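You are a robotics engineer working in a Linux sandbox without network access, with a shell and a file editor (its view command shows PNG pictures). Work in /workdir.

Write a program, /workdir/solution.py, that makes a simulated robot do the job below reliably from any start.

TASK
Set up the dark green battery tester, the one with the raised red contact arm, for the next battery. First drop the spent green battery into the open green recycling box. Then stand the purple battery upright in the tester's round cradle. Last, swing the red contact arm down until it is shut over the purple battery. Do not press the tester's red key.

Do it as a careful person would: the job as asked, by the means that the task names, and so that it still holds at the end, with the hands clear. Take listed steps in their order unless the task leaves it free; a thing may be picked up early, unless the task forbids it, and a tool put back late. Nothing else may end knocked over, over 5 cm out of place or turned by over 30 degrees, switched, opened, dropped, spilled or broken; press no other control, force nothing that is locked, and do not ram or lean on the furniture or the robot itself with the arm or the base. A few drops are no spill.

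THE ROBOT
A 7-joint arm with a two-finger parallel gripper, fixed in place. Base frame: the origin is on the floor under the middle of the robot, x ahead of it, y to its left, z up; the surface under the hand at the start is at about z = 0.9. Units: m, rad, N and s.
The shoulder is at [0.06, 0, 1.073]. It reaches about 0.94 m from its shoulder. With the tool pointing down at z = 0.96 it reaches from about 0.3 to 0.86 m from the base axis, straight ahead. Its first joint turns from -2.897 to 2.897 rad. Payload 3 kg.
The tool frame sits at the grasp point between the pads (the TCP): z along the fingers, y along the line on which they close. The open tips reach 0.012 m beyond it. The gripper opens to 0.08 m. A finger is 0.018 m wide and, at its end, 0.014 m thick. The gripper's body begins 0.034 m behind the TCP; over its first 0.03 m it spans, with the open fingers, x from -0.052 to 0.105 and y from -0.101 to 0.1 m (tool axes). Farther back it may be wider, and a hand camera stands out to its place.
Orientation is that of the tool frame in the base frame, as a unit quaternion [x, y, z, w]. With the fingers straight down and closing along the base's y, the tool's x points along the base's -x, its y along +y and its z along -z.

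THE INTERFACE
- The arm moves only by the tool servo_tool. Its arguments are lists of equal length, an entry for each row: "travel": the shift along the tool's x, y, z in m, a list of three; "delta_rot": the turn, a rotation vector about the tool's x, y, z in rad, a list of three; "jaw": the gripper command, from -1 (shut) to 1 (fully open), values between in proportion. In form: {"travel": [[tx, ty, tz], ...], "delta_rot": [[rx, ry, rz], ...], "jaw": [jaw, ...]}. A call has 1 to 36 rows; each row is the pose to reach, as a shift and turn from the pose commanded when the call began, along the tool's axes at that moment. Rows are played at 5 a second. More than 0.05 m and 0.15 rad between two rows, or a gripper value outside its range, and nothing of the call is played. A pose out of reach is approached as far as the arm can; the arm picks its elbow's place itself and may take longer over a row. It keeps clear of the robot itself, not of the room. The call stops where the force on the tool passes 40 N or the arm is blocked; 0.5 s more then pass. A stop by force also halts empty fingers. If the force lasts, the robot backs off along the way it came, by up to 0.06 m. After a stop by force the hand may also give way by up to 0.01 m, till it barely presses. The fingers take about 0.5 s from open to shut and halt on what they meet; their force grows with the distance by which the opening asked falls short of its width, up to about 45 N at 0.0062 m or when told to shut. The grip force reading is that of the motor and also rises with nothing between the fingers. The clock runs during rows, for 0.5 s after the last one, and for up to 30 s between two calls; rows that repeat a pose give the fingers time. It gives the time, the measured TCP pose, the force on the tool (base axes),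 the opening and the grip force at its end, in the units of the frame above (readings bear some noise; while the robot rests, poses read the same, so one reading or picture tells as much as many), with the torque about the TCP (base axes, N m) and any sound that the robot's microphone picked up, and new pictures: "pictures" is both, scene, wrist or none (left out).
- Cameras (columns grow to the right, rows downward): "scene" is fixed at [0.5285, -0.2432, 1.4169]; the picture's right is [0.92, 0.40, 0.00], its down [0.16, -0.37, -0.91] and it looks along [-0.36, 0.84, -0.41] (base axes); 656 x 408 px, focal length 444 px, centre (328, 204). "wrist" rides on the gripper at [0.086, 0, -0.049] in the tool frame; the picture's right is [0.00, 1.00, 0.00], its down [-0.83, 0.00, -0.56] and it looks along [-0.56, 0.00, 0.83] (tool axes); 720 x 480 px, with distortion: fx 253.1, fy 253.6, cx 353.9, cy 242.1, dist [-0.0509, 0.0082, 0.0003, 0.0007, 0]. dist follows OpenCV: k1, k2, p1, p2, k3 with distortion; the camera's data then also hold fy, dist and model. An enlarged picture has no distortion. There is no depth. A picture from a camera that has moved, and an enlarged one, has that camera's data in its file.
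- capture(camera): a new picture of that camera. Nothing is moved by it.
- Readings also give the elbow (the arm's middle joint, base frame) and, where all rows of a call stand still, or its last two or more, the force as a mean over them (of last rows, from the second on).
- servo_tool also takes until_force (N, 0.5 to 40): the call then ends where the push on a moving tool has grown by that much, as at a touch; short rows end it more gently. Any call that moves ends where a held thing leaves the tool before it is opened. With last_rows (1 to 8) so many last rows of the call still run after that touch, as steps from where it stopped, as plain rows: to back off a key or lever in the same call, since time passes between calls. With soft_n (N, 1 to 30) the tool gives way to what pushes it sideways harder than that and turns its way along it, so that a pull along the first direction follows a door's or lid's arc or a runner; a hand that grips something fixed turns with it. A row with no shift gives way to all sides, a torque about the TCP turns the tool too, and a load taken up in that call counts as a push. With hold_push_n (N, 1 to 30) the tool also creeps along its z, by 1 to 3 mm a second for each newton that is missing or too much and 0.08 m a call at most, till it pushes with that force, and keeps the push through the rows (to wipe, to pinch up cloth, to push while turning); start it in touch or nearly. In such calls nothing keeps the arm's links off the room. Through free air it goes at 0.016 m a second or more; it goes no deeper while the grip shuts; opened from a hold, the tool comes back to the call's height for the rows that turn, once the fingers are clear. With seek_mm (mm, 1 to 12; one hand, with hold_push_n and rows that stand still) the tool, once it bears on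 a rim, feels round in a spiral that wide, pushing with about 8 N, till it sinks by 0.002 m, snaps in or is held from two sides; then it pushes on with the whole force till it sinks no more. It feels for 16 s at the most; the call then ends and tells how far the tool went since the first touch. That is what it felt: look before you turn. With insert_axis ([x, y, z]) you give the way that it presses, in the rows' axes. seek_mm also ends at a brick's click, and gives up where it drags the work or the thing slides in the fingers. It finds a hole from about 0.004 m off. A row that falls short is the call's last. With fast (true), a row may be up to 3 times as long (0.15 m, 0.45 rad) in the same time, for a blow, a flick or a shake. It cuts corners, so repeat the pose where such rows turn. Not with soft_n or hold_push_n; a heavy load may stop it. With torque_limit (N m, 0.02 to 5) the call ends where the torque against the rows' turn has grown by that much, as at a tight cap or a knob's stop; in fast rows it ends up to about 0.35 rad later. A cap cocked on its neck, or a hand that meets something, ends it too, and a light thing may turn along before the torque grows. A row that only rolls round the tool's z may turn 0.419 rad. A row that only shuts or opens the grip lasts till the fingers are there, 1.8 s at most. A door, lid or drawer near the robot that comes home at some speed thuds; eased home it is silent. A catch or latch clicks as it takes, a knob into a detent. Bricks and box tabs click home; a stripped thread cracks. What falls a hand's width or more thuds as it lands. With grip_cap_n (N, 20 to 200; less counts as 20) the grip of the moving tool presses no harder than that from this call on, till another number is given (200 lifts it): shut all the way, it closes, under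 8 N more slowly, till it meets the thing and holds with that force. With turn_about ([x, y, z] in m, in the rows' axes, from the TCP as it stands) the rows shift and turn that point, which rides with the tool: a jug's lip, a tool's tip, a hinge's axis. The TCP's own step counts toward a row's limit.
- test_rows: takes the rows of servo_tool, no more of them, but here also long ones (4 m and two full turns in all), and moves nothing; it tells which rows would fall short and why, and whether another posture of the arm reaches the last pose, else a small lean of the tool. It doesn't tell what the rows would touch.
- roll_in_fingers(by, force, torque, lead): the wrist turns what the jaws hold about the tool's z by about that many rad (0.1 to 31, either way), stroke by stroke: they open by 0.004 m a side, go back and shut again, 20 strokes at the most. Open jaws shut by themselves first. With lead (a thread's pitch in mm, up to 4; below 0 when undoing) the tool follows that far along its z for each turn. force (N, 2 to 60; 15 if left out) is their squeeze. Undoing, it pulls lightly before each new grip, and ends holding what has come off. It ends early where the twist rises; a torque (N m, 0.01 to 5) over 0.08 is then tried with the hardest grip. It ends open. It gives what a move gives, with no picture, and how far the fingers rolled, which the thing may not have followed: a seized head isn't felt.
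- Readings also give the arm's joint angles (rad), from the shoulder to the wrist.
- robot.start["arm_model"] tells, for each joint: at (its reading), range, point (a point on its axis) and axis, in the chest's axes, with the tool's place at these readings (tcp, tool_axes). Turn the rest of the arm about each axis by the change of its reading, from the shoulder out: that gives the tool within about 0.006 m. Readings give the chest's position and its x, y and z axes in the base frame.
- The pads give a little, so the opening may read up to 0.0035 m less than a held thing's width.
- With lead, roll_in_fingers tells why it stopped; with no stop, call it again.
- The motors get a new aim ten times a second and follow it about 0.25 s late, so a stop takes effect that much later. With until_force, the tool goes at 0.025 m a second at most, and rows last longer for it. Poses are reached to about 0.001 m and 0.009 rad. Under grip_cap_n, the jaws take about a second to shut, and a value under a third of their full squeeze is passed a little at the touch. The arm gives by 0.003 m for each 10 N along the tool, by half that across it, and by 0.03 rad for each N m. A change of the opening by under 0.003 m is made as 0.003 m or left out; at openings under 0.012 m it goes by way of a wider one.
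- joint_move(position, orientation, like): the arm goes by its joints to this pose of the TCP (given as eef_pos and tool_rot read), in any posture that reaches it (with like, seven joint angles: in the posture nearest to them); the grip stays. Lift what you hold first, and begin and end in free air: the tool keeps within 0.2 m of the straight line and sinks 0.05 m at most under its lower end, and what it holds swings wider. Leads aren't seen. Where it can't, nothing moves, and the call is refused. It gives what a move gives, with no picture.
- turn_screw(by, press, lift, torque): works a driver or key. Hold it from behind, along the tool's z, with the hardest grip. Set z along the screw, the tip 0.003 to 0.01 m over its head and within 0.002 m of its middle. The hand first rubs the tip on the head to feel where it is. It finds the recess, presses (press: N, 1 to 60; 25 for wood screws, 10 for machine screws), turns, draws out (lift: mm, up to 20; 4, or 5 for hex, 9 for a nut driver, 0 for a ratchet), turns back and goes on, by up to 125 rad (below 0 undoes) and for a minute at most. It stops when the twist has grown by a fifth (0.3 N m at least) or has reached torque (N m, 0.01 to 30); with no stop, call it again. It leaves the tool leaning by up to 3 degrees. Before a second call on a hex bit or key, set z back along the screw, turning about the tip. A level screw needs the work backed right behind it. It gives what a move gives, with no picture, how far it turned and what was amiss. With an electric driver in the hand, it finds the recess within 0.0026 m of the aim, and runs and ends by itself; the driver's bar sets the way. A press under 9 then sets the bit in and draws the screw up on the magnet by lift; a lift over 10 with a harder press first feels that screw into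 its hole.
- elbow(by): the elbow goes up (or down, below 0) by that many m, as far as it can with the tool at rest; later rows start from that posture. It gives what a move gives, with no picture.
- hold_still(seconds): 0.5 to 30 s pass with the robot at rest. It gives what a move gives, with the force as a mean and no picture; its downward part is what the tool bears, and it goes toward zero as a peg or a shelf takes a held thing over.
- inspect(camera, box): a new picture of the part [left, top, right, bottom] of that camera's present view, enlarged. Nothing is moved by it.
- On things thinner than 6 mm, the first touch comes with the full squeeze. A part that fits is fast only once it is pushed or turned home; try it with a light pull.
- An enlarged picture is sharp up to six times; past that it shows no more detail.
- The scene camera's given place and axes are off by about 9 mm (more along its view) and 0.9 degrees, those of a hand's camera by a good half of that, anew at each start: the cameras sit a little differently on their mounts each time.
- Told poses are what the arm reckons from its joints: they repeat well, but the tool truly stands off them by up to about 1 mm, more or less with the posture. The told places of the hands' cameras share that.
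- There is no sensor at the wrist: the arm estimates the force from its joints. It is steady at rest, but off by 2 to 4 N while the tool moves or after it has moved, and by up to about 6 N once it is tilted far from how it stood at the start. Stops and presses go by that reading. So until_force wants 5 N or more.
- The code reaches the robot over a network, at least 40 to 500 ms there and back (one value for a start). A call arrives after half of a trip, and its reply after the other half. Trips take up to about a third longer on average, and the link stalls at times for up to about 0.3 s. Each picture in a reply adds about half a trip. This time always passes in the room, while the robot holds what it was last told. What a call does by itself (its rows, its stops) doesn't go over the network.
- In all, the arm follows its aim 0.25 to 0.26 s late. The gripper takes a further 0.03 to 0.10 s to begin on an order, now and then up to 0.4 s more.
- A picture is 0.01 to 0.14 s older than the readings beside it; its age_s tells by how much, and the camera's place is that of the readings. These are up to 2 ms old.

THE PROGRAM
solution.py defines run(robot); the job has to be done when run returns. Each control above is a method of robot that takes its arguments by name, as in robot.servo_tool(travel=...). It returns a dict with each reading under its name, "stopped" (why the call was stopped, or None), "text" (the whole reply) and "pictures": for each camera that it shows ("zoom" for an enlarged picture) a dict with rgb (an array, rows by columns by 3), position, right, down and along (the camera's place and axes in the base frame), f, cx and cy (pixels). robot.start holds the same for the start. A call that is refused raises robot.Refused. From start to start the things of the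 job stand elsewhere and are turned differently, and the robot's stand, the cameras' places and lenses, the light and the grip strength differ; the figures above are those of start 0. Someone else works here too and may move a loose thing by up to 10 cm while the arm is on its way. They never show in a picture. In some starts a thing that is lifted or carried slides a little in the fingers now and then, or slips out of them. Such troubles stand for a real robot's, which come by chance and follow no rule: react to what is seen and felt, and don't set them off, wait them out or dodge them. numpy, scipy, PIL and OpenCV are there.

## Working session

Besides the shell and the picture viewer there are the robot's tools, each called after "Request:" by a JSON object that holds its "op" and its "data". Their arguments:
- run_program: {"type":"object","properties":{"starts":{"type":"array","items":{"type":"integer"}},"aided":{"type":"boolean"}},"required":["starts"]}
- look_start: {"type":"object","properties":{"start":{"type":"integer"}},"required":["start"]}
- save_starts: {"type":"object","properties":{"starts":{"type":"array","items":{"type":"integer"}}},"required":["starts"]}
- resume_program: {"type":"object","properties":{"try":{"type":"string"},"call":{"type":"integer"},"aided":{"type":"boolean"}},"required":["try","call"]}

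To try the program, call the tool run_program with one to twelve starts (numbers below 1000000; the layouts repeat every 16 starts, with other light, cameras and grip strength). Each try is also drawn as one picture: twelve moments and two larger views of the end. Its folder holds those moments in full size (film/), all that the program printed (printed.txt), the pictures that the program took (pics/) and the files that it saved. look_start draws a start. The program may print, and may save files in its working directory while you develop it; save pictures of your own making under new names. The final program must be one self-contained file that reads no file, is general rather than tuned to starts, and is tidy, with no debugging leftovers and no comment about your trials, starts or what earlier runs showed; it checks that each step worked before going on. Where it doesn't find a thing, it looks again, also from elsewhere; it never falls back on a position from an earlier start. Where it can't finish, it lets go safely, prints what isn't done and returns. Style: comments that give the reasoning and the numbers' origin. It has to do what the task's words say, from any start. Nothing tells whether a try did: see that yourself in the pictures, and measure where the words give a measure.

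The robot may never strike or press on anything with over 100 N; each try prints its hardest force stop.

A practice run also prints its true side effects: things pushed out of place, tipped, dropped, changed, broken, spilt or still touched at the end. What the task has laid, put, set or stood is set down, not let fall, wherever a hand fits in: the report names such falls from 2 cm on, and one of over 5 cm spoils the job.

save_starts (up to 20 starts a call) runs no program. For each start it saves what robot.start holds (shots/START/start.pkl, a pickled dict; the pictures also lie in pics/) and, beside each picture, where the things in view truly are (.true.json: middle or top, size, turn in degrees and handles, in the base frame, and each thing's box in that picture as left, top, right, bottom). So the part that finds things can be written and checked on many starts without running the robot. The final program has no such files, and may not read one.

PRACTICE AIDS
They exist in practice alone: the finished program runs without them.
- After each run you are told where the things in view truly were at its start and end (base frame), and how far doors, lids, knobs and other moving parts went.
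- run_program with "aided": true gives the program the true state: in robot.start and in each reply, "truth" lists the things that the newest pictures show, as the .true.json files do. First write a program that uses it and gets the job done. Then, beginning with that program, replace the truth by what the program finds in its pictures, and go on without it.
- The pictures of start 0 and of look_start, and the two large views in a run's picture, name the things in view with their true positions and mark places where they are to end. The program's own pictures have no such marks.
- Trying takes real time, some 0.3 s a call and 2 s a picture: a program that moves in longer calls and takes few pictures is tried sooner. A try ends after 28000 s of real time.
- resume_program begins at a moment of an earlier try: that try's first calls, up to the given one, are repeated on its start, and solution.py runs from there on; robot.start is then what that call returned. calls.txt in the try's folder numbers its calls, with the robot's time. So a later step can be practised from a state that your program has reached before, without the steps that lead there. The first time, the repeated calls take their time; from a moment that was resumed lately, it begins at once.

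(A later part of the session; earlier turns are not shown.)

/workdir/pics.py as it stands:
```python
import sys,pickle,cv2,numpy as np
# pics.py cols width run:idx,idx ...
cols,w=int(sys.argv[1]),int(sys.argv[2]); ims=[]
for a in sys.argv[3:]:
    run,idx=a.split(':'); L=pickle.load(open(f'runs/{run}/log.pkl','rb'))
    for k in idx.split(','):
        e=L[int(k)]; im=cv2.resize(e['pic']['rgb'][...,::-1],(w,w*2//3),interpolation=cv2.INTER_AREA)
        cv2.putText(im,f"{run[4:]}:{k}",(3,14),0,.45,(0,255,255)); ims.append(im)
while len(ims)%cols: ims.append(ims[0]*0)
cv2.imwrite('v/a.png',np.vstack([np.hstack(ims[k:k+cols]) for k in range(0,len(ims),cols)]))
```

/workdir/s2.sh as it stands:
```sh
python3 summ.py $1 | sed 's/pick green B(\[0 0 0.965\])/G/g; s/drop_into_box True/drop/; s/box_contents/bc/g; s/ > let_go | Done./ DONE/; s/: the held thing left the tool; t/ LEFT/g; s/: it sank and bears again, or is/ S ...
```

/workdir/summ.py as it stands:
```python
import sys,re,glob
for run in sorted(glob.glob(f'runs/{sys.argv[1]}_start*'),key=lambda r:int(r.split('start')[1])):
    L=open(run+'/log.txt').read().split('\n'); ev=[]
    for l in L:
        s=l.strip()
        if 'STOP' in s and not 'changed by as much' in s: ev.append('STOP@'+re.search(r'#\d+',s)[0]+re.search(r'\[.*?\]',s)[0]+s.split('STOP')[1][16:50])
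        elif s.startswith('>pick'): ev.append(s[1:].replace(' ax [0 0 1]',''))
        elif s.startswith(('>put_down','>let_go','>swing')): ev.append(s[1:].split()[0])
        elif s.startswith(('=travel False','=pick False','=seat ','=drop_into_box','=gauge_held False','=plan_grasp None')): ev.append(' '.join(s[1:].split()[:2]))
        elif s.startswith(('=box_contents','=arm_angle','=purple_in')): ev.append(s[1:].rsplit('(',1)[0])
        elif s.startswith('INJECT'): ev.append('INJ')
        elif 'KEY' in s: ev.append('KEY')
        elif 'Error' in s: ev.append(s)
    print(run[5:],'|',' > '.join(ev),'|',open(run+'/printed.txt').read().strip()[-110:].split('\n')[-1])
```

Request:
{"op": "run_program", "data": {"starts": [3020,3021,3022,3023,3024,3025,3026,3027], "aided": true}}

```text
start 3020: the program ran to its end; ended at 278 s after 219 calls; force stops 0; side effects: none; picture: runs/030_start3020/film.png
truly, at the start (base frame, m): battery middle [0.303, 0.571, 0.965], turned -135.0 degrees; battery recycling box middle [0.521, 0.556, 0.965], turned 35.0 degrees; battery middle [0.286, 0.439, 0.93], turned -29.0 degrees; battery cradle top [0.303, 0.571, 0.935], turned -45.0 degrees; battery tester contact arm middle [0.342, 0.611, 1.052], turned to 105.0 degrees (shut 0.0, open 105.0); light bulb middle [0.416, 0.317, 0.956], turned -135.0 degrees; battery test key middle [0.339, 0.495, 0.942], slid to -0.0 (shut 0.0, open 0.003); soap press lever middle [0.078, 0.686, 1.217], turned to -0.0 degrees (shut 0.0, open 55.0); light bulb middle [0.472, 0.26, 0.956], turned -135.0 degrees; bulb test key middle [0.585, 0.31, 0.957], slid to -0.0 (shut 0.0, open 0.003); light bulb middle [0.529, 0.204, 0.956], turned -135.0 degrees
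truly, at the end (base frame, m): battery recycling box middle [0.521, 0.556, 0.965], turned 35.0 degrees; battery middle [0.303, 0.571, 0.965], turned 90.0 degrees; battery cradle top [0.303, 0.571, 0.935], turned -45.0 degrees; battery tester contact arm middle [0.298, 0.566, 1.006], turned to 2.8 degrees (shut 0.0, open 105.0); battery test key middle [0.339, 0.495, 0.942], slid to -0.0 (shut 0.0, open 0.003); light bulb middle [0.416, 0.317, 0.956], turned -135.0 degrees; soap press lever middle [0.078, 0.686, 1.217], turned to -0.0 degrees (shut 0.0, open 55.0); light bulb middle [0.472, 0.26, 0.956], turned -135.0 degrees; soap press ram middle [0.105, 0.713, 1.051], slid to 0.0 (shut 0.0, open 0.037); soap bar middle [0.021, 0.513, 0.913], turned -45.0 degrees; soap press punch middle [0.105, 0.713, 1.001], slid to -0.0 (shut 0.0, open 0.01); light bulb middle [0.529, 0.204, 0.956], turned -135.0 degrees; bulb test key middle [0.585, 0.31, 0.957], slid to -0.0 (shut 0.0, open 0.003)
truly, parts that move: battery tester contact arm turns from 0 (shut) to 105 (open) degrees: 105 at the start, 2 to 105 on the way, 2.8 at the end; battery test key slides from 0 (shut) to 3 (open) mm: -0 at the start, -0 to -0 on the way, -0 at the end; soap press lever turns from 0 (shut) to 55 (open) degrees: -0 at the start, -0 to -0 on the way, -0 at the end; bulb test key slides from 0 (shut) to 3 (open) mm: -0 at the start, -0 to -0 on the way, -0 at the end; soap press ram slides from 0 (shut) to 37 (open) mm: 0 at the start, 0 to 0 on the way, 0 at the end; soap press punch slides from 0 (shut) to 10 (open) mm: -0 at the start, -0 to -0 on the way, -0 at the end; engraver start key slides from 0 (shut) to 3 (open) mm: -0 at the start, -0 to -0 on the way, -0 at the end
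Done.

start 3021: the program ran to its end; ended at 157 s after 114 calls; force stops 0; side effects: none; picture: runs/030_start3021/film.png
truly, at the start (base frame, m): battery middle [0.267, 0.536, 0.965], turned -135.0 degrees; battery recycling box middle [0.481, 0.528, 0.965], turned 34.0 degrees; battery middle [0.128, 0.308, 0.93], turned 2.0 degrees; battery cradle top [0.267, 0.536, 0.935], turned -45.0 degrees; battery tester contact arm middle [0.307, 0.576, 1.052], turned to 105.0 degrees (shut 0.0, open 105.0); light bulb middle [0.437, 0.225, 0.956], turned -135.0 degrees; light bulb middle [0.494, 0.168, 0.956], turned -135.0 degrees; light bulb middle [0.38, 0.281, 0.956], turned -135.0 degrees; bulb test key middle [0.55, 0.274, 0.957], slid to -0.0 (shut 0.0, open 0.003); paint tin middle [0.593, 0.069, 0.956], turned -45.0 degrees; paint tin middle [0.508, -0.016, 0.956], turned -45.0 degrees
truly, at the end (base frame, m): battery recycling box middle [0.481, 0.528, 0.965], turned 34.0 degrees; battery middle [0.407, 0.407, 0.917], turned 147.0 degrees; battery cradle top [0.267, 0.536, 0.935], turned -45.0 degrees; battery tester contact arm middle [0.307, 0.576, 1.052], turned to 105.0 degrees (shut 0.0, open 105.0); battery test key middle [0.304, 0.46, 0.942], slid to -0.0 (shut 0.0, open 0.003); light bulb middle [0.38, 0.281, 0.956], turned -135.0 degrees; soap press lever middle [0.042, 0.65, 1.217], turned to -0.0 degrees (shut 0.0, open 55.0); light bulb middle [0.437, 0.225, 0.956], turned -135.0 degrees; soap press ram middle [0.069, 0.677, 1.051], slid to 0.0 (shut 0.0, open 0.037); soap bar middle [-0.016, 0.479, 0.913], turned -45.0 degrees; soap press punch middle [0.069, 0.677, 1.001], slid to -0.0 (shut 0.0, open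 0.01); light bulb middle [0.494, 0.168, 0.956], turned -135.0 degrees; bulb test key middle [0.55, 0.274, 0.957], slid to -0.0 (shut 0.0, open 0.003)
truly, parts that move: battery tester contact arm turns from 0 (shut) to 105 (open) degrees: 105 at the start, 105 to 105 on the way, 105 at the end; bulb test key slides from 0 (shut) to 3 (open) mm: -0 at the start, -0 to -0 on the way, -0 at the end; battery test key slides from 0 (shut) to 3 (open) mm: -0 at the start, -0 to -0 on the way, -0 at the end; soap press lever turns from 0 (shut) to 55 (open) degrees: -0 at the start, -0 to -0 on the way, -0 at the end; soap press ram slides from 0 (shut) to 37 (open) mm: 0 at the start, 0 to 0 on the way, 0 at the end; soap press punch slides from 0 (shut) to 10 (open) mm: -0 at the start, -0 to -0 on the way, -0 at the end
Stopped: the purple battery can't be taken from where it is.
Not done: stand the purple battery in the cradle; shut the contact arm.

start 3022: the program ran to its end; ended at 246 s after 182 calls; force stops 0; side effects: none; picture: runs/030_start3022/film.png
truly, at the start (base frame, m): battery middle [0.232, 0.571, 0.965], turned -135.0 degrees; battery recycling box middle [0.388, 0.616, 0.965], turned -56.0 degrees; battery middle [0.173, 0.427, 0.93], turned -34.0 degrees; battery cradle top [0.232, 0.571, 0.935], turned -45.0 degrees; battery tester contact arm middle [0.271, 0.611, 1.052], turned to 105.0 degrees (shut 0.0, open 105.0); light bulb middle [0.345, 0.317, 0.956], turned -135.0 degrees; light bulb middle [0.402, 0.26, 0.956], turned -135.0 degrees; battery test key middle [0.269, 0.495, 0.942], slid to -0.0 (shut 0.0, open 0.003); light bulb middle [0.458, 0.204, 0.956], turned -135.0 degrees; soap press lever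 middle [0.007, 0.686, 1.217], turned to -0.0 degrees (shut 0.0, open 55.0)
truly, at the end (base frame, m): battery recycling box middle [0.388, 0.616, 0.965], turned -56.0 degrees; battery middle [0.232, 0.572, 0.965], turned -87.0 degrees; battery cradle top [0.232, 0.571, 0.935], turned -45.0 degrees; battery tester contact arm middle [0.227, 0.566, 1.006], turned to 2.8 degrees (shut 0.0, open 105.0); battery test key middle [0.269, 0.495, 0.942], slid to -0.0 (shut 0.0, open 0.003); light bulb middle [0.345, 0.317, 0.956], turned -135.0 degrees; soap press lever middle [0.007, 0.686, 1.217], turned to -0.0 degrees (shut 0.0, open 55.0); light bulb middle [0.402, 0.26, 0.956], turned -135.0 degrees; soap bar middle [-0.022, 0.486, 0.913], turned -45.0 degrees; soap press ram middle [0.034, 0.713, 1.051], slid to 0.0 (shut 0.0, open 0.037); soap press punch middle [0.034, 0.713, 1.001], slid to -0.0 (shut 0.0, open 0.01); light bulb middle [0.458, 0.204, 0.956], turned -135.0 degrees; bulb test key middle [0.515, 0.31, 0.957], slid to -0.0 (shut 0.0, open 0.003); soap bar middle [-0.1, 0.564, 0.913], turned -45.0 degrees
truly, parts that move: battery tester contact arm turns from 0 (shut) to 105 (open) degrees: 105 at the start, 1.8 to 105 on the way, 2.8 at the end; battery test key slides from 0 (shut) to 3 (open) mm: -0 at the start, -0 to -0 on the way, -0 at the end; soap press lever turns from 0 (shut) to 55 (open) degrees: -0 at the start, -0 to -0 on the way, -0 at the end; soap press ram slides from 0 (shut) to 37 (open) mm: 0 at the start, 0 to 0 on the way, 0 at the end; soap press punch slides from 0 (shut) to 10 (open) mm: -0 at the start, -0 to -0 on the way, -0 at the end; bulb test key slides from 0 (shut) to 3 (open) mm: -0 at the start, -0 to -0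 on the way, -0 at the end
Done.

start 3023: the program ran to its end; ended at 231 s after 152 calls; force stops 0; side effects: none; picture: runs/030_start3023/film.png
truly, at the start (base frame, m): battery middle [0.267, 0.536, 0.965], turned -135.0 degrees; battery recycling box middle [0.434, 0.588, 0.965], turned -45.0 degrees; battery middle [0.338, 0.198, 0.93], turned -161.0 degrees; battery cradle top [0.267, 0.536, 0.935], turned -45.0 degrees; battery tester contact arm middle [0.307, 0.576, 1.052], turned to 105.0 degrees (shut 0.0, open 105.0); light bulb middle [0.437, 0.225, 0.956], turned -135.0 degrees; light bulb middle [0.494, 0.168, 0.956], turned -135.0 degrees; light bulb middle [0.38, 0.281, 0.956], turned -135.0 degrees; bulb test key middle [0.55, 0.274, 0.957], slid to -0.0 (shut 0.0, open 0.003); paint tin middle [0.593, 0.069, 0.956], turned -45.0 degrees; paint tin middle [0.508, -0.016, 0.956], turned -45.0 degrees
truly, at the end (base frame, m): battery recycling box middle [0.435, 0.589, 0.965], turned -45.0 degrees; battery middle [0.268, 0.536, 0.965], turned -165.0 degrees; battery cradle top [0.267, 0.536, 0.935], turned -45.0 degrees; battery tester contact arm middle [0.262, 0.531, 1.005], turned to 1.4 degrees (shut 0.0, open 105.0); battery test key middle [0.304, 0.46, 0.942], slid to -0.0 (shut 0.0, open 0.003); light bulb middle [0.38, 0.281, 0.956], turned -135.0 degrees; soap press lever middle [0.042, 0.65, 1.217], turned to -0.0 degrees (shut 0.0, open 55.0); light bulb middle [0.437, 0.225, 0.956], turned -135.0 degrees; soap press ram middle [0.069, 0.677, 1.051], slid to 0.0 (shut 0.0, open 0.037); soap bar middle [-0.008, 0.472, 0.913], turned -45.0 degrees; soap press punch middle [0.069, 0.677, 1.001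], slid to -0.0 (shut 0.0, open 0.01); light bulb middle [0.494, 0.168, 0.956], turned -135.0 degrees; bulb test key middle [0.55, 0.274, 0.957], slid to -0.0 (shut 0.0, open 0.003)
truly, parts that move: battery tester contact arm turns from 0 (shut) to 105 (open) degrees: 105 at the start, 1.3 to 105 on the way, 1.4 at the end; bulb test key slides from 0 (shut) to 3 (open) mm: -0 at the start, -0 to -0 on the way, -0 at the end; battery test key slides from 0 (shut) to 3 (open) mm: -0 at the start, -0 to -0 on the way, -0 at the end; soap press lever turns from 0 (shut) to 55 (open) degrees: -0 at the start, -0 to -0 on the way, -0 at the end; soap press ram slides from 0 (shut) to 37 (open) mm: 0 at the start, 0 to 0 on the way, 0 at the end; soap press punch slides from 0 (shut) to 10 (open) mm: -0 at the start, -0 to -0 on the way, -0 at the end
Done.

start 3024: the program ran to its end; ended at 228 s after 154 calls; force stops 0; side effects: none; picture: runs/030_start3024/film.png
truly, at the start (base frame, m): battery middle [0.267, 0.536, 0.965], turned -135.0 degrees; battery recycling box middle [0.361, 0.636, 0.965], turned -47.0 degrees; battery middle [0.307, 0.218, 0.93], turned 119.0 degrees; battery cradle top [0.267, 0.536, 0.935], turned -45.0 degrees; battery tester contact arm middle [0.307, 0.576, 1.052], turned to 105.0 degrees (shut 0.0, open 105.0); light bulb middle [0.38, 0.281, 0.956], turned -135.0 degrees; light bulb middle [0.437, 0.225, 0.956], turned -135.0 degrees; light bulb middle [0.494, 0.168, 0.956], turned -135.0 degrees; bulb test key middle [0.55, 0.274, 0.957], slid to -0.0 (shut 0.0, open 0.003); battery test key middle [0.304, 0.46, 0.942], slid to -0.0 (shut 0.0, open 0.003); paint tin middle [0.593, 0.069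, 0.956], turned -45.0 degrees; paint tin middle [0.508, -0.016, 0.956], turned -45.0 degrees
truly, at the end (base frame, m): battery recycling box middle [0.362, 0.636, 0.965], turned -46.0 degrees; battery middle [0.268, 0.536, 0.965], turned 27.0 degrees; battery cradle top [0.267, 0.536, 0.935], turned -45.0 degrees; battery tester contact arm middle [0.262, 0.531, 1.005], turned to 1.4 degrees (shut 0.0, open 105.0); battery test key middle [0.304, 0.46, 0.942], slid to -0.0 (shut 0.0, open 0.003); light bulb middle [0.38, 0.281, 0.956], turned -135.0 degrees; soap press lever middle [0.042, 0.65, 1.217], turned to -0.0 degrees (shut 0.0, open 55.0); light bulb middle [0.437, 0.225, 0.956], turned -135.0 degrees; soap press ram middle [0.069, 0.677, 1.051], slid to 0.0 (shut 0.0, open 0.037); soap bar middle [-0.013, 0.477, 0.913], turned -45.0 degrees; soap press punch middle [0.069, 0.677, 1.001], slid to -0.0 (shut 0.0, open 0.01); light bulb middle [0.494, 0.168, 0.956], turned -135.0 degrees; bulb test key middle [0.55, 0.274, 0.957], slid to -0.0 (shut 0.0, open 0.003)
truly, parts that move: battery tester contact arm turns from 0 (shut) to 105 (open) degrees: 105 at the start, 1.3 to 105 on the way, 1.4 at the end; bulb test key slides from 0 (shut) to 3 (open) mm: -0 at the start, -0 to -0 on the way, -0 at the end; battery test key slides from 0 (shut) to 3 (open) mm: -0 at the start, -0 to -0 on the way, -0 at the end; soap press lever turns from 0 (shut) to 55 (open) degrees: -0 at the start, -0 to -0 on the way, -0 at the end; soap press ram slides from 0 (shut) to 37 (open) mm: 0 at the start, 0 to 0 on the way, 0 at the end; soap press punch slides from 0 (shut) to 10 (open) mm: -0 at the start, -0 to -0 on the way, -0 at the end
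Done.

start 3025: the program ran to its end; ended at 258 s after 200 calls; force stops 0; side effects: none; picture: runs/030_start3025/film.png
truly, at the start (base frame, m): battery middle [0.267, 0.536, 0.965], turned -135.0 degrees; battery recycling box middle [0.486, 0.536, 0.965], turned -45.0 degrees; battery middle [0.228, 0.312, 0.93], turned -177.0 degrees; battery cradle top [0.267, 0.536, 0.935], turned -45.0 degrees; battery tester contact arm middle [0.307, 0.576, 1.052], turned to 105.0 degrees (shut 0.0, open 105.0); light bulb middle [0.38, 0.281, 0.956], turned -135.0 degrees; battery test key middle [0.304, 0.46, 0.942], slid to -0.0 (shut 0.0, open 0.003); light bulb middle [0.437, 0.225, 0.956], turned -135.0 degrees; bulb test key middle [0.55, 0.274, 0.957], slid to -0.0 (shut 0.0, open 0.003); light bulb middle [0.494, 0.168, 0.956], turned -135.0 degrees; soap press lever middle [0.042, 0.65, 1.217], turned to -0.0 degrees (shut 0.0, open 55.0)
truly, at the end (base frame, m): battery recycling box middle [0.486, 0.536, 0.965], turned -45.0 degrees; battery middle [0.267, 0.536, 0.965], turned 60.0 degrees; battery cradle top [0.267, 0.536, 0.935], turned -45.0 degrees; battery tester contact arm middle [0.262, 0.531, 1.005], turned to 1.4 degrees (shut 0.0, open 105.0); battery test key middle [0.304, 0.46, 0.942], slid to -0.0 (shut 0.0, open 0.003); light bulb middle [0.38, 0.281, 0.956], turned -135.0 degrees; soap press lever middle [0.042, 0.65, 1.217], turned to -0.0 degrees (shut 0.0, open 55.0); soap bar middle [0.044, 0.419, 0.913], turned -45.0 degrees; light bulb middle [0.437, 0.225, 0.956], turned -135.0 degrees; soap press ram middle [0.069, 0.677, 1.051], slid to 0.0 (shut 0.0, open 0.037); soap press punch middle [0.069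, 0.677, 1.001], slid to -0.0 (shut 0.0, open 0.01); soap bar middle [-0.033, 0.497, 0.913], turned -45.0 degrees; light bulb middle [0.494, 0.168, 0.956], turned -135.0 degrees; bulb test key middle [0.55, 0.274, 0.957], slid to -0.0 (shut 0.0, open 0.003)
truly, parts that move: battery tester contact arm turns from 0 (shut) to 105 (open) degrees: 105 at the start, 1.3 to 105 on the way, 1.4 at the end; battery test key slides from 0 (shut) to 3 (open) mm: -0 at the start, -0 to -0 on the way, -0 at the end; bulb test key slides from 0 (shut) to 3 (open) mm: -0 at the start, -0 to -0 on the way, -0 at the end; soap press lever turns from 0 (shut) to 55 (open) degrees: -0 at the start, -0 to -0 on the way, -0 at the end; soap press ram slides from 0 (shut) to 37 (open) mm: 0 at the start, 0 to 0 on the way, 0 at the end; soap press punch slides from 0 (shut) to 10 (open) mm: -0 at the start, -0 to -0 on the way, -0 at the end
Done.

start 3026: the program ran to its end; ended at 290 s after 232 calls; force stops 0; side effects: none; picture: runs/030_start3026/film.png
truly, at the start (base frame, m): battery middle [0.267, 0.536, 0.965], turned -135.0 degrees; battery recycling box middle [0.46, 0.563, 0.965], turned -45.0 degrees; battery middle [0.264, 0.198, 0.93], turned -60.0 degrees; battery cradle top [0.267, 0.536, 0.935], turned -45.0 degrees; battery tester contact arm middle [0.307, 0.576, 1.052], turned to 105.0 degrees (shut 0.0, open 105.0); soap press lever middle [0.042, 0.65, 1.217], turned to -0.0 degrees (shut 0.0, open 55.0); battery test key middle [0.304, 0.46, 0.942], slid to -0.0 (shut 0.0, open 0.003); light bulb middle [0.38, 0.281, 0.956], turned -135.0 degrees; light bulb middle [0.437, 0.225, 0.956], turned -135.0 degrees
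truly, at the end (base frame, m): battery recycling box middle [0.46, 0.563, 0.965], turned -45.0 degrees; battery middle [0.267, 0.537, 0.965], turned 90.0 degrees; battery cradle top [0.267, 0.536, 0.935], turned -45.0 degrees; battery tester contact arm middle [0.262, 0.531, 1.005], turned to 1.4 degrees (shut 0.0, open 105.0); battery test key middle [0.304, 0.46, 0.942], slid to -0.0 (shut 0.0, open 0.003); light bulb middle [0.38, 0.281, 0.956], turned -135.0 degrees; soap press lever middle [0.042, 0.65, 1.217], turned to -0.0 degrees (shut 0.0, open 55.0); light bulb middle [0.437, 0.225, 0.956], turned -135.0 degrees; soap bar middle [0.018, 0.446, 0.913], turned -45.0 degrees; soap press ram middle [0.069, 0.677, 1.051], slid to 0.0 (shut 0.0, open 0.037); soap press punch middle [0.069, 0.677, 1.001], slid to -0.0 (shut 0.0, open 0.01); light bulb middle [0.494, 0.168, 0.956], turned -135.0 degrees; bulb test key middle [0.55, 0.274, 0.957], slid to -0.0 (shut 0.0, open 0.003); soap bar middle [-0.06, 0.524, 0.913], turned -45.0 degrees
truly, parts that move: battery tester contact arm turns from 0 (shut) to 105 (open) degrees: 105 at the start, 1.2 to 105 on the way, 1.4 at the end; soap press lever turns from 0 (shut) to 55 (open) degrees: -0 at the start, -0 to -0 on the way, -0 at the end; battery test key slides from 0 (shut) to 3 (open) mm: -0 at the start, -0 to -0 on the way, -0 at the end; soap press ram slides from 0 (shut) to 37 (open) mm: 0 at the start, 0 to 0 on the way, 0 at the end; soap press punch slides from 0 (shut) to 10 (open) mm: -0 at the start, -0 to -0 on the way, -0 at the end; bulb test key slides from 0 (shut) to 3 (open) mm: -0 at the start, -0 to -0 on the way, -0 at the end
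Done.

start 3027: the program ran to its end; ended at 223 s after 178 calls; force stops 0; side effects: none; picture: runs/030_start3027/film.png
truly, at the start (base frame, m): battery middle [0.303, 0.571, 0.965], turned -135.0 degrees; battery recycling box middle [0.494, 0.599, 0.965], turned -45.0 degrees; battery middle [0.11, 0.332, 0.93], turned -135.0 degrees; battery cradle top [0.303, 0.571, 0.935], turned -45.0 degrees; battery tester contact arm middle [0.342, 0.611, 1.052], turned to 105.0 degrees (shut 0.0, open 105.0); soap cube middle [0.571, 0.44, 1.533], turned -47.0 degrees; soap cube middle [0.643, 0.374, 1.533], turned -48.0 degrees; soap cube middle [0.502, 0.51, 1.533], turned -48.0 degrees; soap cube middle [0.711, 0.304, 1.533], turned -44.0 degrees; light bulb middle [0.416, 0.317, 0.956], turned -135.0 degrees; light bulb middle [0.472, 0.26, 0.956], turned -135.0 degrees; light bulb middle [0.529, 0.204, 0.956], turned -135.0 degrees; bulb test key middle [0.585, 0.31, 0.957], slid to -0.0 (shut 0.0, open 0.003); wax pot middle [0.398, 0.629, 1.545], turned -49.0 degrees; battery test key middle [0.339, 0.495, 0.942], slid to -0.0 (shut 0.0, open 0.003)
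truly, at the end (base frame, m): battery recycling box middle [0.494, 0.599, 0.965], turned -45.0 degrees; battery middle [0.303, 0.572, 0.965], turned 126.0 degrees; battery cradle top [0.303, 0.571, 0.935], turned -45.0 degrees; battery tester contact arm middle [0.298, 0.566, 1.005], turned to 1.4 degrees (shut 0.0, open 105.0); battery test key middle [0.339, 0.495, 0.942], slid to -0.0 (shut 0.0, open 0.003); light bulb middle [0.416, 0.317, 0.956], turned -135.0 degrees; soap press lever middle [0.078, 0.686, 1.217], turned to -0.0 degrees (shut 0.0, open 55.0); light bulb middle [0.472, 0.26, 0.956], turned -135.0 degrees; soap bar middle [0.052, 0.482, 0.913], turned -45.0 degrees; soap press ram middle [0.105, 0.713, 1.051], slid to 0.0 (shut 0.0, open 0.037); soap press punch middle [0.105, 0.713, 1.001], slid to -0.0 (shut 0.0, open 0.01); soap cube middle [0.502, 0.51, 1.533], turned -48.0 degrees; wax pot middle [0.398, 0.629, 1.545], turned -49.0 degrees; light bulb middle [0.529, 0.204, 0.956], turned -135.0 degrees; bulb test key middle [0.585, 0.31, 0.957], slid to -0.0 (shut 0.0, open 0.003); soap bar middle [-0.025, 0.56, 0.913], turned -45.0 degrees
truly, parts that move: battery tester contact arm turns from 0 (shut) to 105 (open) degrees: 105 at the start, 1.3 to 105 on the way, 1.4 at the end; bulb test key slides from 0 (shut) to 3 (open) mm: -0 at the start, -0 to -0 on the way, -0 at the end; battery test key slides from 0 (shut) to 3 (open) mm: -0 at the start, -0 to -0 on the way, -0 at the end; soap press lever turns from 0 (shut) to 55 (open) degrees: -0 at the start, -0 to -0 on the way, -0 at the end; soap press ram slides from 0 (shut) to 37 (open) mm: 0 at the start, 0 to 0 on the way, 0 at the end; soap press punch slides from 0 (shut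) to 10 (open) mm: -0 at the start, -0 to -0 on the way, -0 at the end; engraver quill slides from 0 (shut) to 6 (open) mm: -0 at the start, -0 to -0 on the way, -0 at the end
Done.
```

```bash
cd /workdir && ./s2.sh 030 700; grep -h -A0 "=plan_grasp.*0.08)" runs/030*/log.txt | cut -c1-100; grep -n "plan_grasp\|STOP\|=travel False" runs/030_start3021/log.txt | tail -14 | cut -c1-200
```

```text
030_start3020 | G > INJ > let_go > G([-0.0932 -0.025 0.93]) > INJ > let_go > G([-0.0271 0.1069 0.9165] ax [0.156 0.988 0]) > pick False > let_go > G([-0.0286 0.107 0.9165] ax [0.141 0.99 0]) > pick False > let_go > G([-0.028 0.1073 0.9165] ax [0.141 0.99 0]) > pick False > let_go > G([-0.029 0.1074 0.9165] ax [0.112 0.994 0]) > pick False > let_go > G([-0.0281 0.1075 0.9165] ax [0.141 0.99 0]) > drop > bc 0.0011  > P([-0.1026 -0.0825 0.93]) > INJ > let_go > P([-0.0001 -0.1771 0.9165] ax [0.987 0.161 0]) > seat False > let_go > put_down > P([-0.1996 -0.0795 0.9165] ax [1 0 0]) > seat False > let_go > put_down > P([-0.1991 -0.0764 0.93]) > STOP@#200[-0.0017 -0.0014 0.9751 0.0073 0.4039]1 SEEK 
030_start3021 | G > INJ > let_go > G([-0.0409 -0.1558 0.9165] ax [-0.461 0.888 0]) > INJ > let_go > G([0.0436 0.1555 0.9165] ax [0.985 -0.171 0]) > drop > bc 0.0005  > P([-0.2606 -0.0652 0.93]) > INJ > let_go > P([0.007 -0.1892 0.9165] ax [0.97 0.244 0]) > pick False > let_go > P([0.0075 -0.1892 0.9165] ax [0.962 0.273 0]) > pick False > let_go > P([0.0075 -0.1891 0.9165] ax [0.964 0.267 0]) > pick False > let_go > P([0.0075 -0.1891 0.9165] ax [0.963 0.27 0]) > pick False > let_go > P([0.0075 -0.1893 0.9165] ax [0.96 0.28 0]) > pick False > let_go > P([0.0074 -0.1891 0.9165] ax [0.964 0.267 0]) > let_go | Not done: stand the purple battery in the cradle; shut the contact arm.
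030_start3022 | G > INJ > let_go > G([-0.222 0.0451 0.93]) > INJ > let_go > G([-0.1631 -0.1121 0.9165] ax [-0.159 0.987 0]) > drop > bc 0.0013  > P([-0.1412 -0.062 0.93]) > INJ > let_go > P([-0.0242 -0.1963 0.9165] ax [0.99 0.141 0]) > seat False > let_go > put_down > P([-0.171 -0.0797 0.9165] ax [-0.03 -1 0]) > seat False > let_go > put_down > P([-0.2006 -0.0794 0.93]) > STOP@#163[0.0016 -0.0008 0.9756 -0.0025 0.4012]1 SEEK  > seat True  DONE
030_start3023 | G > INJ > let_go > G([-0.0002 -0.1595 0.9165] ax [0.985 0.171 0]) > INJ > let_go > G([-0.0297 -0.1597 0.9165] ax [-0.141 -0.99 0]) > drop > bc 0.0008  > P([-0.1878 -0.2872 0.93]) > INJ > STOP@#110[-0.0813 0.035 1.02 -0.1118 -0.4284]13: the held thing left the tool;  > travel False > let_go > P([-0.1138 -0.0222 0.93]) > seat True  DONE
030_start3024 | G > INJ > STOP@#30[-0.0556 -0.1588 1.016 -1.81 -0.3011]24: the held thing left the tool;  > travel False > let_go > G([-0.1452 -0.1479 0.9165] ax [-0.538 -0.843 0]) > INJ > let_go > G([-0.0371 -0.1783 0.9165] ax [-0.971 -0.239 0]) > drop > bc 0.0007  > P([-0.1946 -0.2504 0.93]) > INJ > let_go > P([-0.114 -0.0864 0.9165] ax [0.007 1 0]) > seat False > let_go > put_down > P([-0.199 -0.12 0.93]) > seat True  DONE
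030_start3025 | G > INJ > let_go > G([-0.0124 -0.1957 0.9165] ax [0.942 0.335 0]) > INJ > let_go > G([-0.1935 0.0449 0.9165] ax [-0.273 -0.962 0]) > drop > bc 0.0006  > P([-0.183 -0.1299 0.93]) > INJ > let_go > P([-0.1742 -0.0248 0.9165] ax [0.09 0.996 0]) > seat False > let_go > put_down > STOP@#119[-0.229 -0.0621 1.019 3.228 0.4394]4 LEFT > travel False > P([-0.2489 -0.0054 0.9165] ax [0.998 0.07 0]) > seat False > let_go > put_down > P([-0.1707 -0.1192 0.9165] ax [-0.012 1 0]) > seat False > let_go > put_down > P([-0.1998 -0.0804 0.93]) > seat True  DONE
030_start3026 | G > INJ > let_go > G([-0.0166 -0.1906 0.9165] ax [0.576 0.818 0]) > INJ > let_go > G([-0.0239 -0.1697 0.9165] ax [-0.663 0.748 0]) > STOP@#67[-0.034 -0.1576 1.08 1.998 -0.0023]5 LEFT > G([-0.0547 -0.1645 0.9165] ax [-0.365 0.931 0]) > pick False > let_go > G([-0.055 -0.1638 0.9165] ax [-0.386 0.922 0]) > drop > bc 0.001  > P([-0.2392 -0.2372 0.93]) > INJ > let_go > P([-0.0158 -0.2004 0.9165] ax [-0.393 -0.92 0]) > seat False > let_go > put_down > STOP@#139[-0.1838 -0.0713 0.9593 -0.5302 0.0082]17: the held thing left the tool;  > travel False > P([-0.1625 -0.0667 0.9165] ax [0.822 -0.569 0]) > seat False > let_go > put_down > STOP@#155[-0.1531 -0.0769 1.02 2.342 0.3316]6 LEFT
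030_start3027 | G > INJ > let_go > G([0.0018 -0.1934 0.9165] ax [0.953 -0.302 0]) > INJ > let_go > G([-0.0979 0.0066 0.9165] ax [-0.945 -0.326 0]) > drop > bc 0.0008  > travel False > P([-0.3071 -0.034 0.93]) > INJ > let_go > P([-0.0914 0.0405 0.9165] ax [-0.015 1 0]) > seat False > let_go > put_down > P([-0.1904 -0.0792 0.93]) > seat True  DONE
      =plan_grasp ([0.0436 0.1555 0.9195 1.661 0], 0.08) (0.5s)
--
      =plan_grasp ([-0.2292 0.037 0.9195 2.326 0], 0.08) (0.5s)
--
      =plan_grasp ([-0.2323 0.0376 0.9195 -1.077 0], 0.08) (0.6s)
--
      =plan_grasp ([-0.0242 -0.1963 0.9245 1.713 -0.5], 0.08) (0.3s)
--
      =plan_grasp ([-0.0002 -0.1595 0.9195 1.743 0], 0.08) (0.4s)
--
      =plan_grasp ([-0.0124 -0.1957 0.9195 1.651 -0.25], 0.08) (0.4s)
--
      =plan_grasp ([-0.1935 0.0449 0.9245 2.865 0], 0.08) (0.5s)
--
      =plan_grasp ([-0.2489 -0.0054 0.9245 -1.501 0], 0.08) (0.5s)
--
      =plan_grasp ([0.0018 -0.1934 0.9195 -1.878 0], 0.08) (0.3s)
--
      =plan_grasp ([-0.0566 -0.1807 0.9195 -1.833 0], 0.08) (0.3s)
207:      >plan_grasp purple B([-0.1903 -0.1228 0.93] ax [0 0 1])
208:      =plan_grasp ([-0.1903 -0.1228 0.94 -1.309 0.4], 0.054) (0.4s)
248:      >plan_grasp purple B([0.007 -0.1892 0.9165] ax [0.97 0.244 0])
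249:      =plan_grasp (None, None) (0.3s)
263:      >plan_grasp purple B([0.0075 -0.1892 0.9165] ax [0.962 0.273 0])
264:      =plan_grasp (None, None) (0.3s)
278:      >plan_grasp purple B([0.0075 -0.1891 0.9165] ax [0.964 0.267 0])
279:      =plan_grasp (None, None) (0.3s)
293:      >plan_grasp purple B([0.0075 -0.1891 0.9165] ax [0.963 0.27 0])
294:      =plan_grasp (None, None) (0.3s)
308:      >plan_grasp purple B([0.0075 -0.1893 0.9165] ax [0.96 0.28 0])
309:      =plan_grasp (None, None) (0.3s)
323:      >plan_grasp purple B([0.0074 -0.1891 0.9165] ax [0.964 0.267 0])
324:      =plan_grasp (None, None) (0.3s)
```

```bash
cd /workdir && grep -n "plan_grasp\|STOP\|=travel False\|=grip\|=sight" runs/030_start3020/log.txt | sed -n 9,36p | cut -c1-190; grep -A18 "G\|pick green B(\[-0.0547" runs/030_start3026/log.txt | grep -A18 "pick green B(\[-0.0547" | cut -c1-170 | head -22; sed -n 236,262p runs/030_start3021/log.txt | cut -c1-180
```

```text
120:      =sight B([-0.0946 -0.0254 0.93] ax [0 0 1]) (0.1s)
123:    =grip True (1.4s)
145:    =sight B([-0.0271 0.1069 0.9165] ax [0.156 0.988 0]) (0.5s)
149:      >plan_grasp green B([-0.0271 0.1069 0.9165] ax [0.156 0.988 0])
150:      =plan_grasp ([-0.0271 0.1069 0.9195 1.414 0], 0.054) (0.1s)
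159:    =grip False (1.0s)
175:    =sight B([-0.0286 0.107 0.9165] ax [0.141 0.99 0]) (0.5s)
179:      >plan_grasp green B([-0.0286 0.107 0.9165] ax [0.141 0.99 0])
180:      =plan_grasp ([-0.0286 0.107 0.9195 1.129 0], 0.054) (0.1s)
189:    =grip False (1.0s)
205:    =sight B([-0.028 0.1073 0.9165] ax [0.141 0.99 0]) (0.6s)
209:      >plan_grasp green B([-0.028 0.1073 0.9165] ax [0.141 0.99 0])
210:      =plan_grasp ([-0.028 0.1073 0.9195 1.129 0], 0.054) (0.1s)
219:    =grip False (1.0s)
235:    =sight B([-0.029 0.1074 0.9165] ax [0.112 0.994 0]) (0.6s)
239:      >plan_grasp green B([-0.029 0.1074 0.9165] ax [0.112 0.994 0])
240:      =plan_grasp ([-0.029 0.1074 0.9195 1.459 0], 0.054) (0.1s)
249:    =grip False (1.0s)
265:    =sight B([-0.0281 0.1075 0.9165] ax [0.141 0.99 0]) (0.4s)
269:      >plan_grasp green B([-0.0281 0.1075 0.9165] ax [0.141 0.99 0])
270:      =plan_grasp ([-0.0303 0.0916 0.9195 -1.713 0], 0.054) (0.1s)
280:      =sight B([-0.0266 0.1076 0.9165] ax [0.171 0.985 0]) (0.2s)
283:    =grip True (1.5s)
311:      >plan_grasp purple B([-0.1026 -0.0825 0.93] ax [0 0 1])
312:      =plan_grasp ([-0.1026 -0.0825 0.94 0 0.4], 0.054) (0.5s)
321:      =sight B([-0.1049 -0.0828 0.93] ax [0 0 1]) (0.1s)
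324:    =grip True (1.6s)
346:    =sight B([-0.0001 -0.1771 0.9165] ax [0.987 0.161 0]) (0.2s)
  >pick green B([-0.0547 -0.1645 0.9165] ax [-0.365 0.931 0])
    >grip green B([-0.0547 -0.1645 0.9165] ax [-0.365 0.931 0])
      >plan_grasp green B([-0.0547 -0.1645 0.9165] ax [-0.365 0.931 0])
      =plan_grasp ([-0.0547 -0.1645 0.9195 1.944 0], 0.054) (0.1s)
      #73 servo r1 t 88.7 [-0.0342 -0.1572 1.155 1.998 -0.0023] F [0.3 0.9 0.8] w 0.0535 g 0 q [1.3 -0.2 -0.3 2.1 -0.1 1.3 -1.8]  
      >travel [-0.0547 -0.1645 0.9745 1.944 0]
        #75 servo r6 t 91.4 [-0.0548 -0.1647 0.9742 1.946 0.0028] F [-0.6 0.5 1.9] w 0.0535 g 0.1 q [1.3 -0.1 -0.3 2.4 -0 0.8 -1.8]  
      =travel True (0.9s)
      >sight green
        #76 PIC 13 wrist ery[-0.0534 -0.163 0.92] t82; box[0.1556 -0.1164 0.965] t0; ery[-0.2403 -0.2384 0.93] t0; cr[-0.0008 -0]; arm 105.0
        =seated_score 0 (0.0s)
        =spot_battery (None, 0) (0.0s)
    =grip False (1.1s)
  =pick False (1.1s)
  >let_go
  >find green
    >sight green
      #77 PIC 14 wrist ery[-0.0534 -0.163 0.92] t82; box[0.1556 -0.1164 0.965] t0; ery[-0.2403 -0.2384 0.93] t0; cr[-0.0008 -0]; arm 105.0
      =seated_score 0 (0.0s)
      #105 servo r1 t 147.2 [-0.0166 -0.1955 1.018 0.2384 -0.1984] F [-0.4 -4.1 0.2] w 0.0539 g 0 q [1.1 0.1 -0.2 2.1 -0 1.2 -0.1]  
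      #106 servo r4 t 148.6 [-0.006 -0.1931 1.071 0.2384 -0.1984] F [0.5 -2.2 0.1] w 0.0539 g 0 q [1.1 0 -0.2 2 -0 1.3 -0.1]  
  >find purple
    >sight purple
      #107 PIC 19 wrist ery[0.1457 -0.1527 0.921] t90; box[0.145 -0.1562 0.965] t0; ery[0.0073 -0.1904 0.917] t90; cr[-0.0018 -0.0003]; arm 105.0
      =spot_box ([0.1538 -0.1514 -0.1087], 0.4817) (0.3s)
      =seated_score 0 (0.0s)
      =spot_battery (B([0.007 -0.1892 0.9165] ax [0.97 0.244 0]), 0.9151) (0.1s)
    =sight B([0.007 -0.1892 0.9165] ax [0.97 0.244 0]) (0.4s)
  =find B([0.007 -0.1892 0.9165] ax [0.97 0.244 0]) (0.4s)
  >pick purple B([0.007 -0.1892 0.9165] ax [0.97 0.244 0])
    >grip purple B([0.007 -0.1892 0.9165] ax [0.97 0.244 0])
      >plan_grasp purple B([0.007 -0.1892 0.9165] ax [0.97 0.244 0])
      =plan_grasp (None, None) (0.3s)
    =grip False (0.3s)
  =pick False (0.3s)
  >let_go
  >find purple
    >sight purple
      #108 PIC 20 wrist ery[0.1457 -0.1527 0.921] t90; box[0.145 -0.1562 0.965] t0; ery[0.0073 -0.1904 0.917] t90; cr[-0.0018 -0.0003]; arm 105.0
      =spot_box ([0.1531 -0.1527 -0.0938], 0.4873) (0.5s)
      =seated_score 0 (0.0s)
      =spot_battery (B([0.0075 -0.1892 0.9165] ax [0.962 0.273 0]), 0.9089) (0.1s)
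    =sight B([0.0075 -0.1892 0.9165] ax [0.962 0.273 0]) (0.6s)
  =find B([0.0075 -0.1892 0.9165] ax [0.962 0.273 0]) (0.6s)
  >pick purple B([0.0075 -0.1892 0.9165] ax [0.962 0.273 0])
    >grip purple B([0.0075 -0.1892 0.9165] ax [0.962 0.273 0])
```

```bash
cd /workdir && sed -n 150,160p runs/030_start3020/log.txt | cut -c1-150; python3 pics.py 2 640 030_start3020:$(sed -n 150,160p runs/030_start3020/log.txt | grep -o "PIC [0-9]*" | cut -d' ' -f2) 030_start3026:13
```

```text
      =plan_grasp ([-0.0271 0.1069 0.9195 1.414 0], 0.054) (0.1s)
      #64 servo r1 t 78.5 [-0.0281 0.0912 1.077 1.392 -0.2016] F [0.5 2.8 0.3] w 0.0541 g 0 q [1.1 0.4 0.3 1.5 -0.2 1.4 -0.7]  
      >travel [-0.0271 0.1069 0.9745 1.414 0]
        #66 servo r3 t 80.9 [-0.0274 0.1068 0.9747 1.415 -0] F [0.6 1.1 0.7] w 0.0541 g 0.2 q [1.1 0.4 0.3 1.8 -0.1 1 -0.8]  
      =travel True (0.8s)
      >sight green
        #67 PIC 13 wrist ery[-0.026 0.1061 0.917] t90; box[0.1447 -0.1663 0.965] t0; ery[-0.1052 -0.0844 0.93] t0; cr[0.0005 -0.002]; arm 105.0
        =seated_score 0 (0.0s)
        =spot_battery (None, 0) (0.0s)
    =grip False (1.0s)
  =pick False (1.0s)
```

View /workdir/v/a.png

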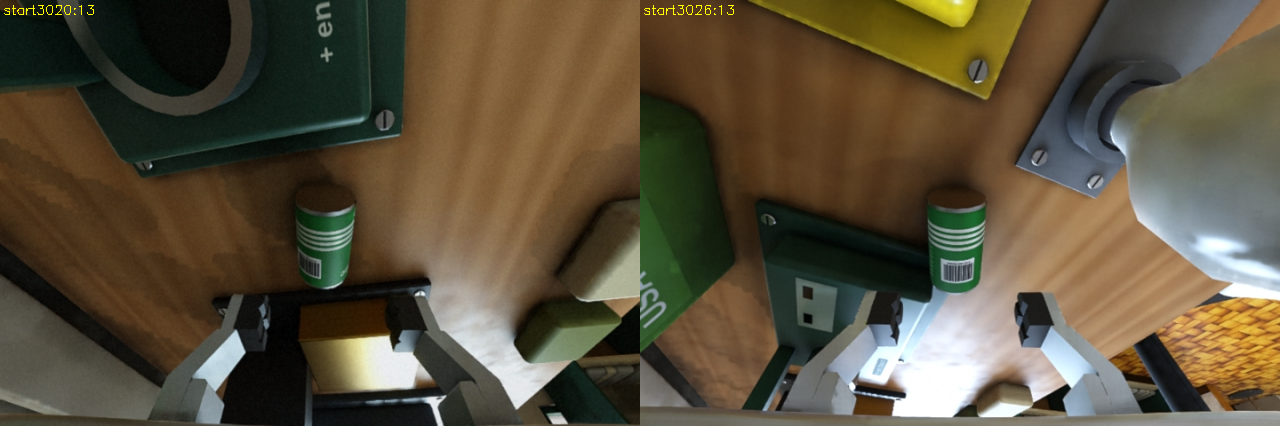

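```bash
cd /workdir && cat t_green.py | head -50; cat > t_g2.py <<'E'
import glob,pickle
from core import *
# gather all pictures in which the green battery lies outside cradle and box, with its true pose
S=[]
for run in sorted(glob.glob('runs/0[123][0-9]_start*')):
    try: P=pickle.load(open(run+'/log.pkl','rb'))
    except Exception: continue
    for k,p in enumerate(P):
        if p.get('cam')!='wrist' or not p['truth'] or k<6 or p['held'] is not None: continue
        S.append((run,k,p['truth'])); break
print(S[-1][2][:3])
E
python3 t_g2.py | cut -c1-900
```

```text
import pickle,glob,numpy as np,cv2,sys
from core import *
ims=[]
for a in sys.argv[1:]:
    run,idx=a.split(':'); L=pickle.load(open(f'runs/{run}/log.pkl','rb'))
    for k in idx.split(','):
        p=Picture(L[int(k)]['pic']); r,g,b=np.moveaxis(p.rgb,-1,0); x=1-np.maximum(r,b)/(g+3)
        im=(p.rgb[...,::-1]*.6).astype(np.uint8)
        im[x>.35]=(255,0,0); im[x>.45]=(255,255,0); im[x>.5]=(0,255,255); im[x>.55]=(0,0,255)
        ims.append(cv2.resize(im,(600,400),interpolation=cv2.INTER_AREA))
cv2.imwrite('v/a.png',np.vstack([np.hstack(ims[k:k+3]) for k in range(0,len(ims),3)]))
[{'name': 'battery', 'centre': [0.303, 0.571, 0.965], 'size': [0.033, 0.033, 0.06], 'yaw': -135.0, 'tilt': 0, 'foot_top_z': [0.935, 0.995]}, {'name': 'battery recycling box', 'centre': [0.494, 0.599, 0.965], 'size': [0.13, 0.11, 0.13], 'yaw': -45.0, 'tilt': 0, 'foot_top_z': [0.9, 1.03]}, {'name': 'battery', 'centre': [0.11, 0.332, 0.93], 'size': [0.033, 0.033, 0.06], 'yaw': -135.0, 'tilt': 0, 'foot_top_z': [0.9, 0.96]}]
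```

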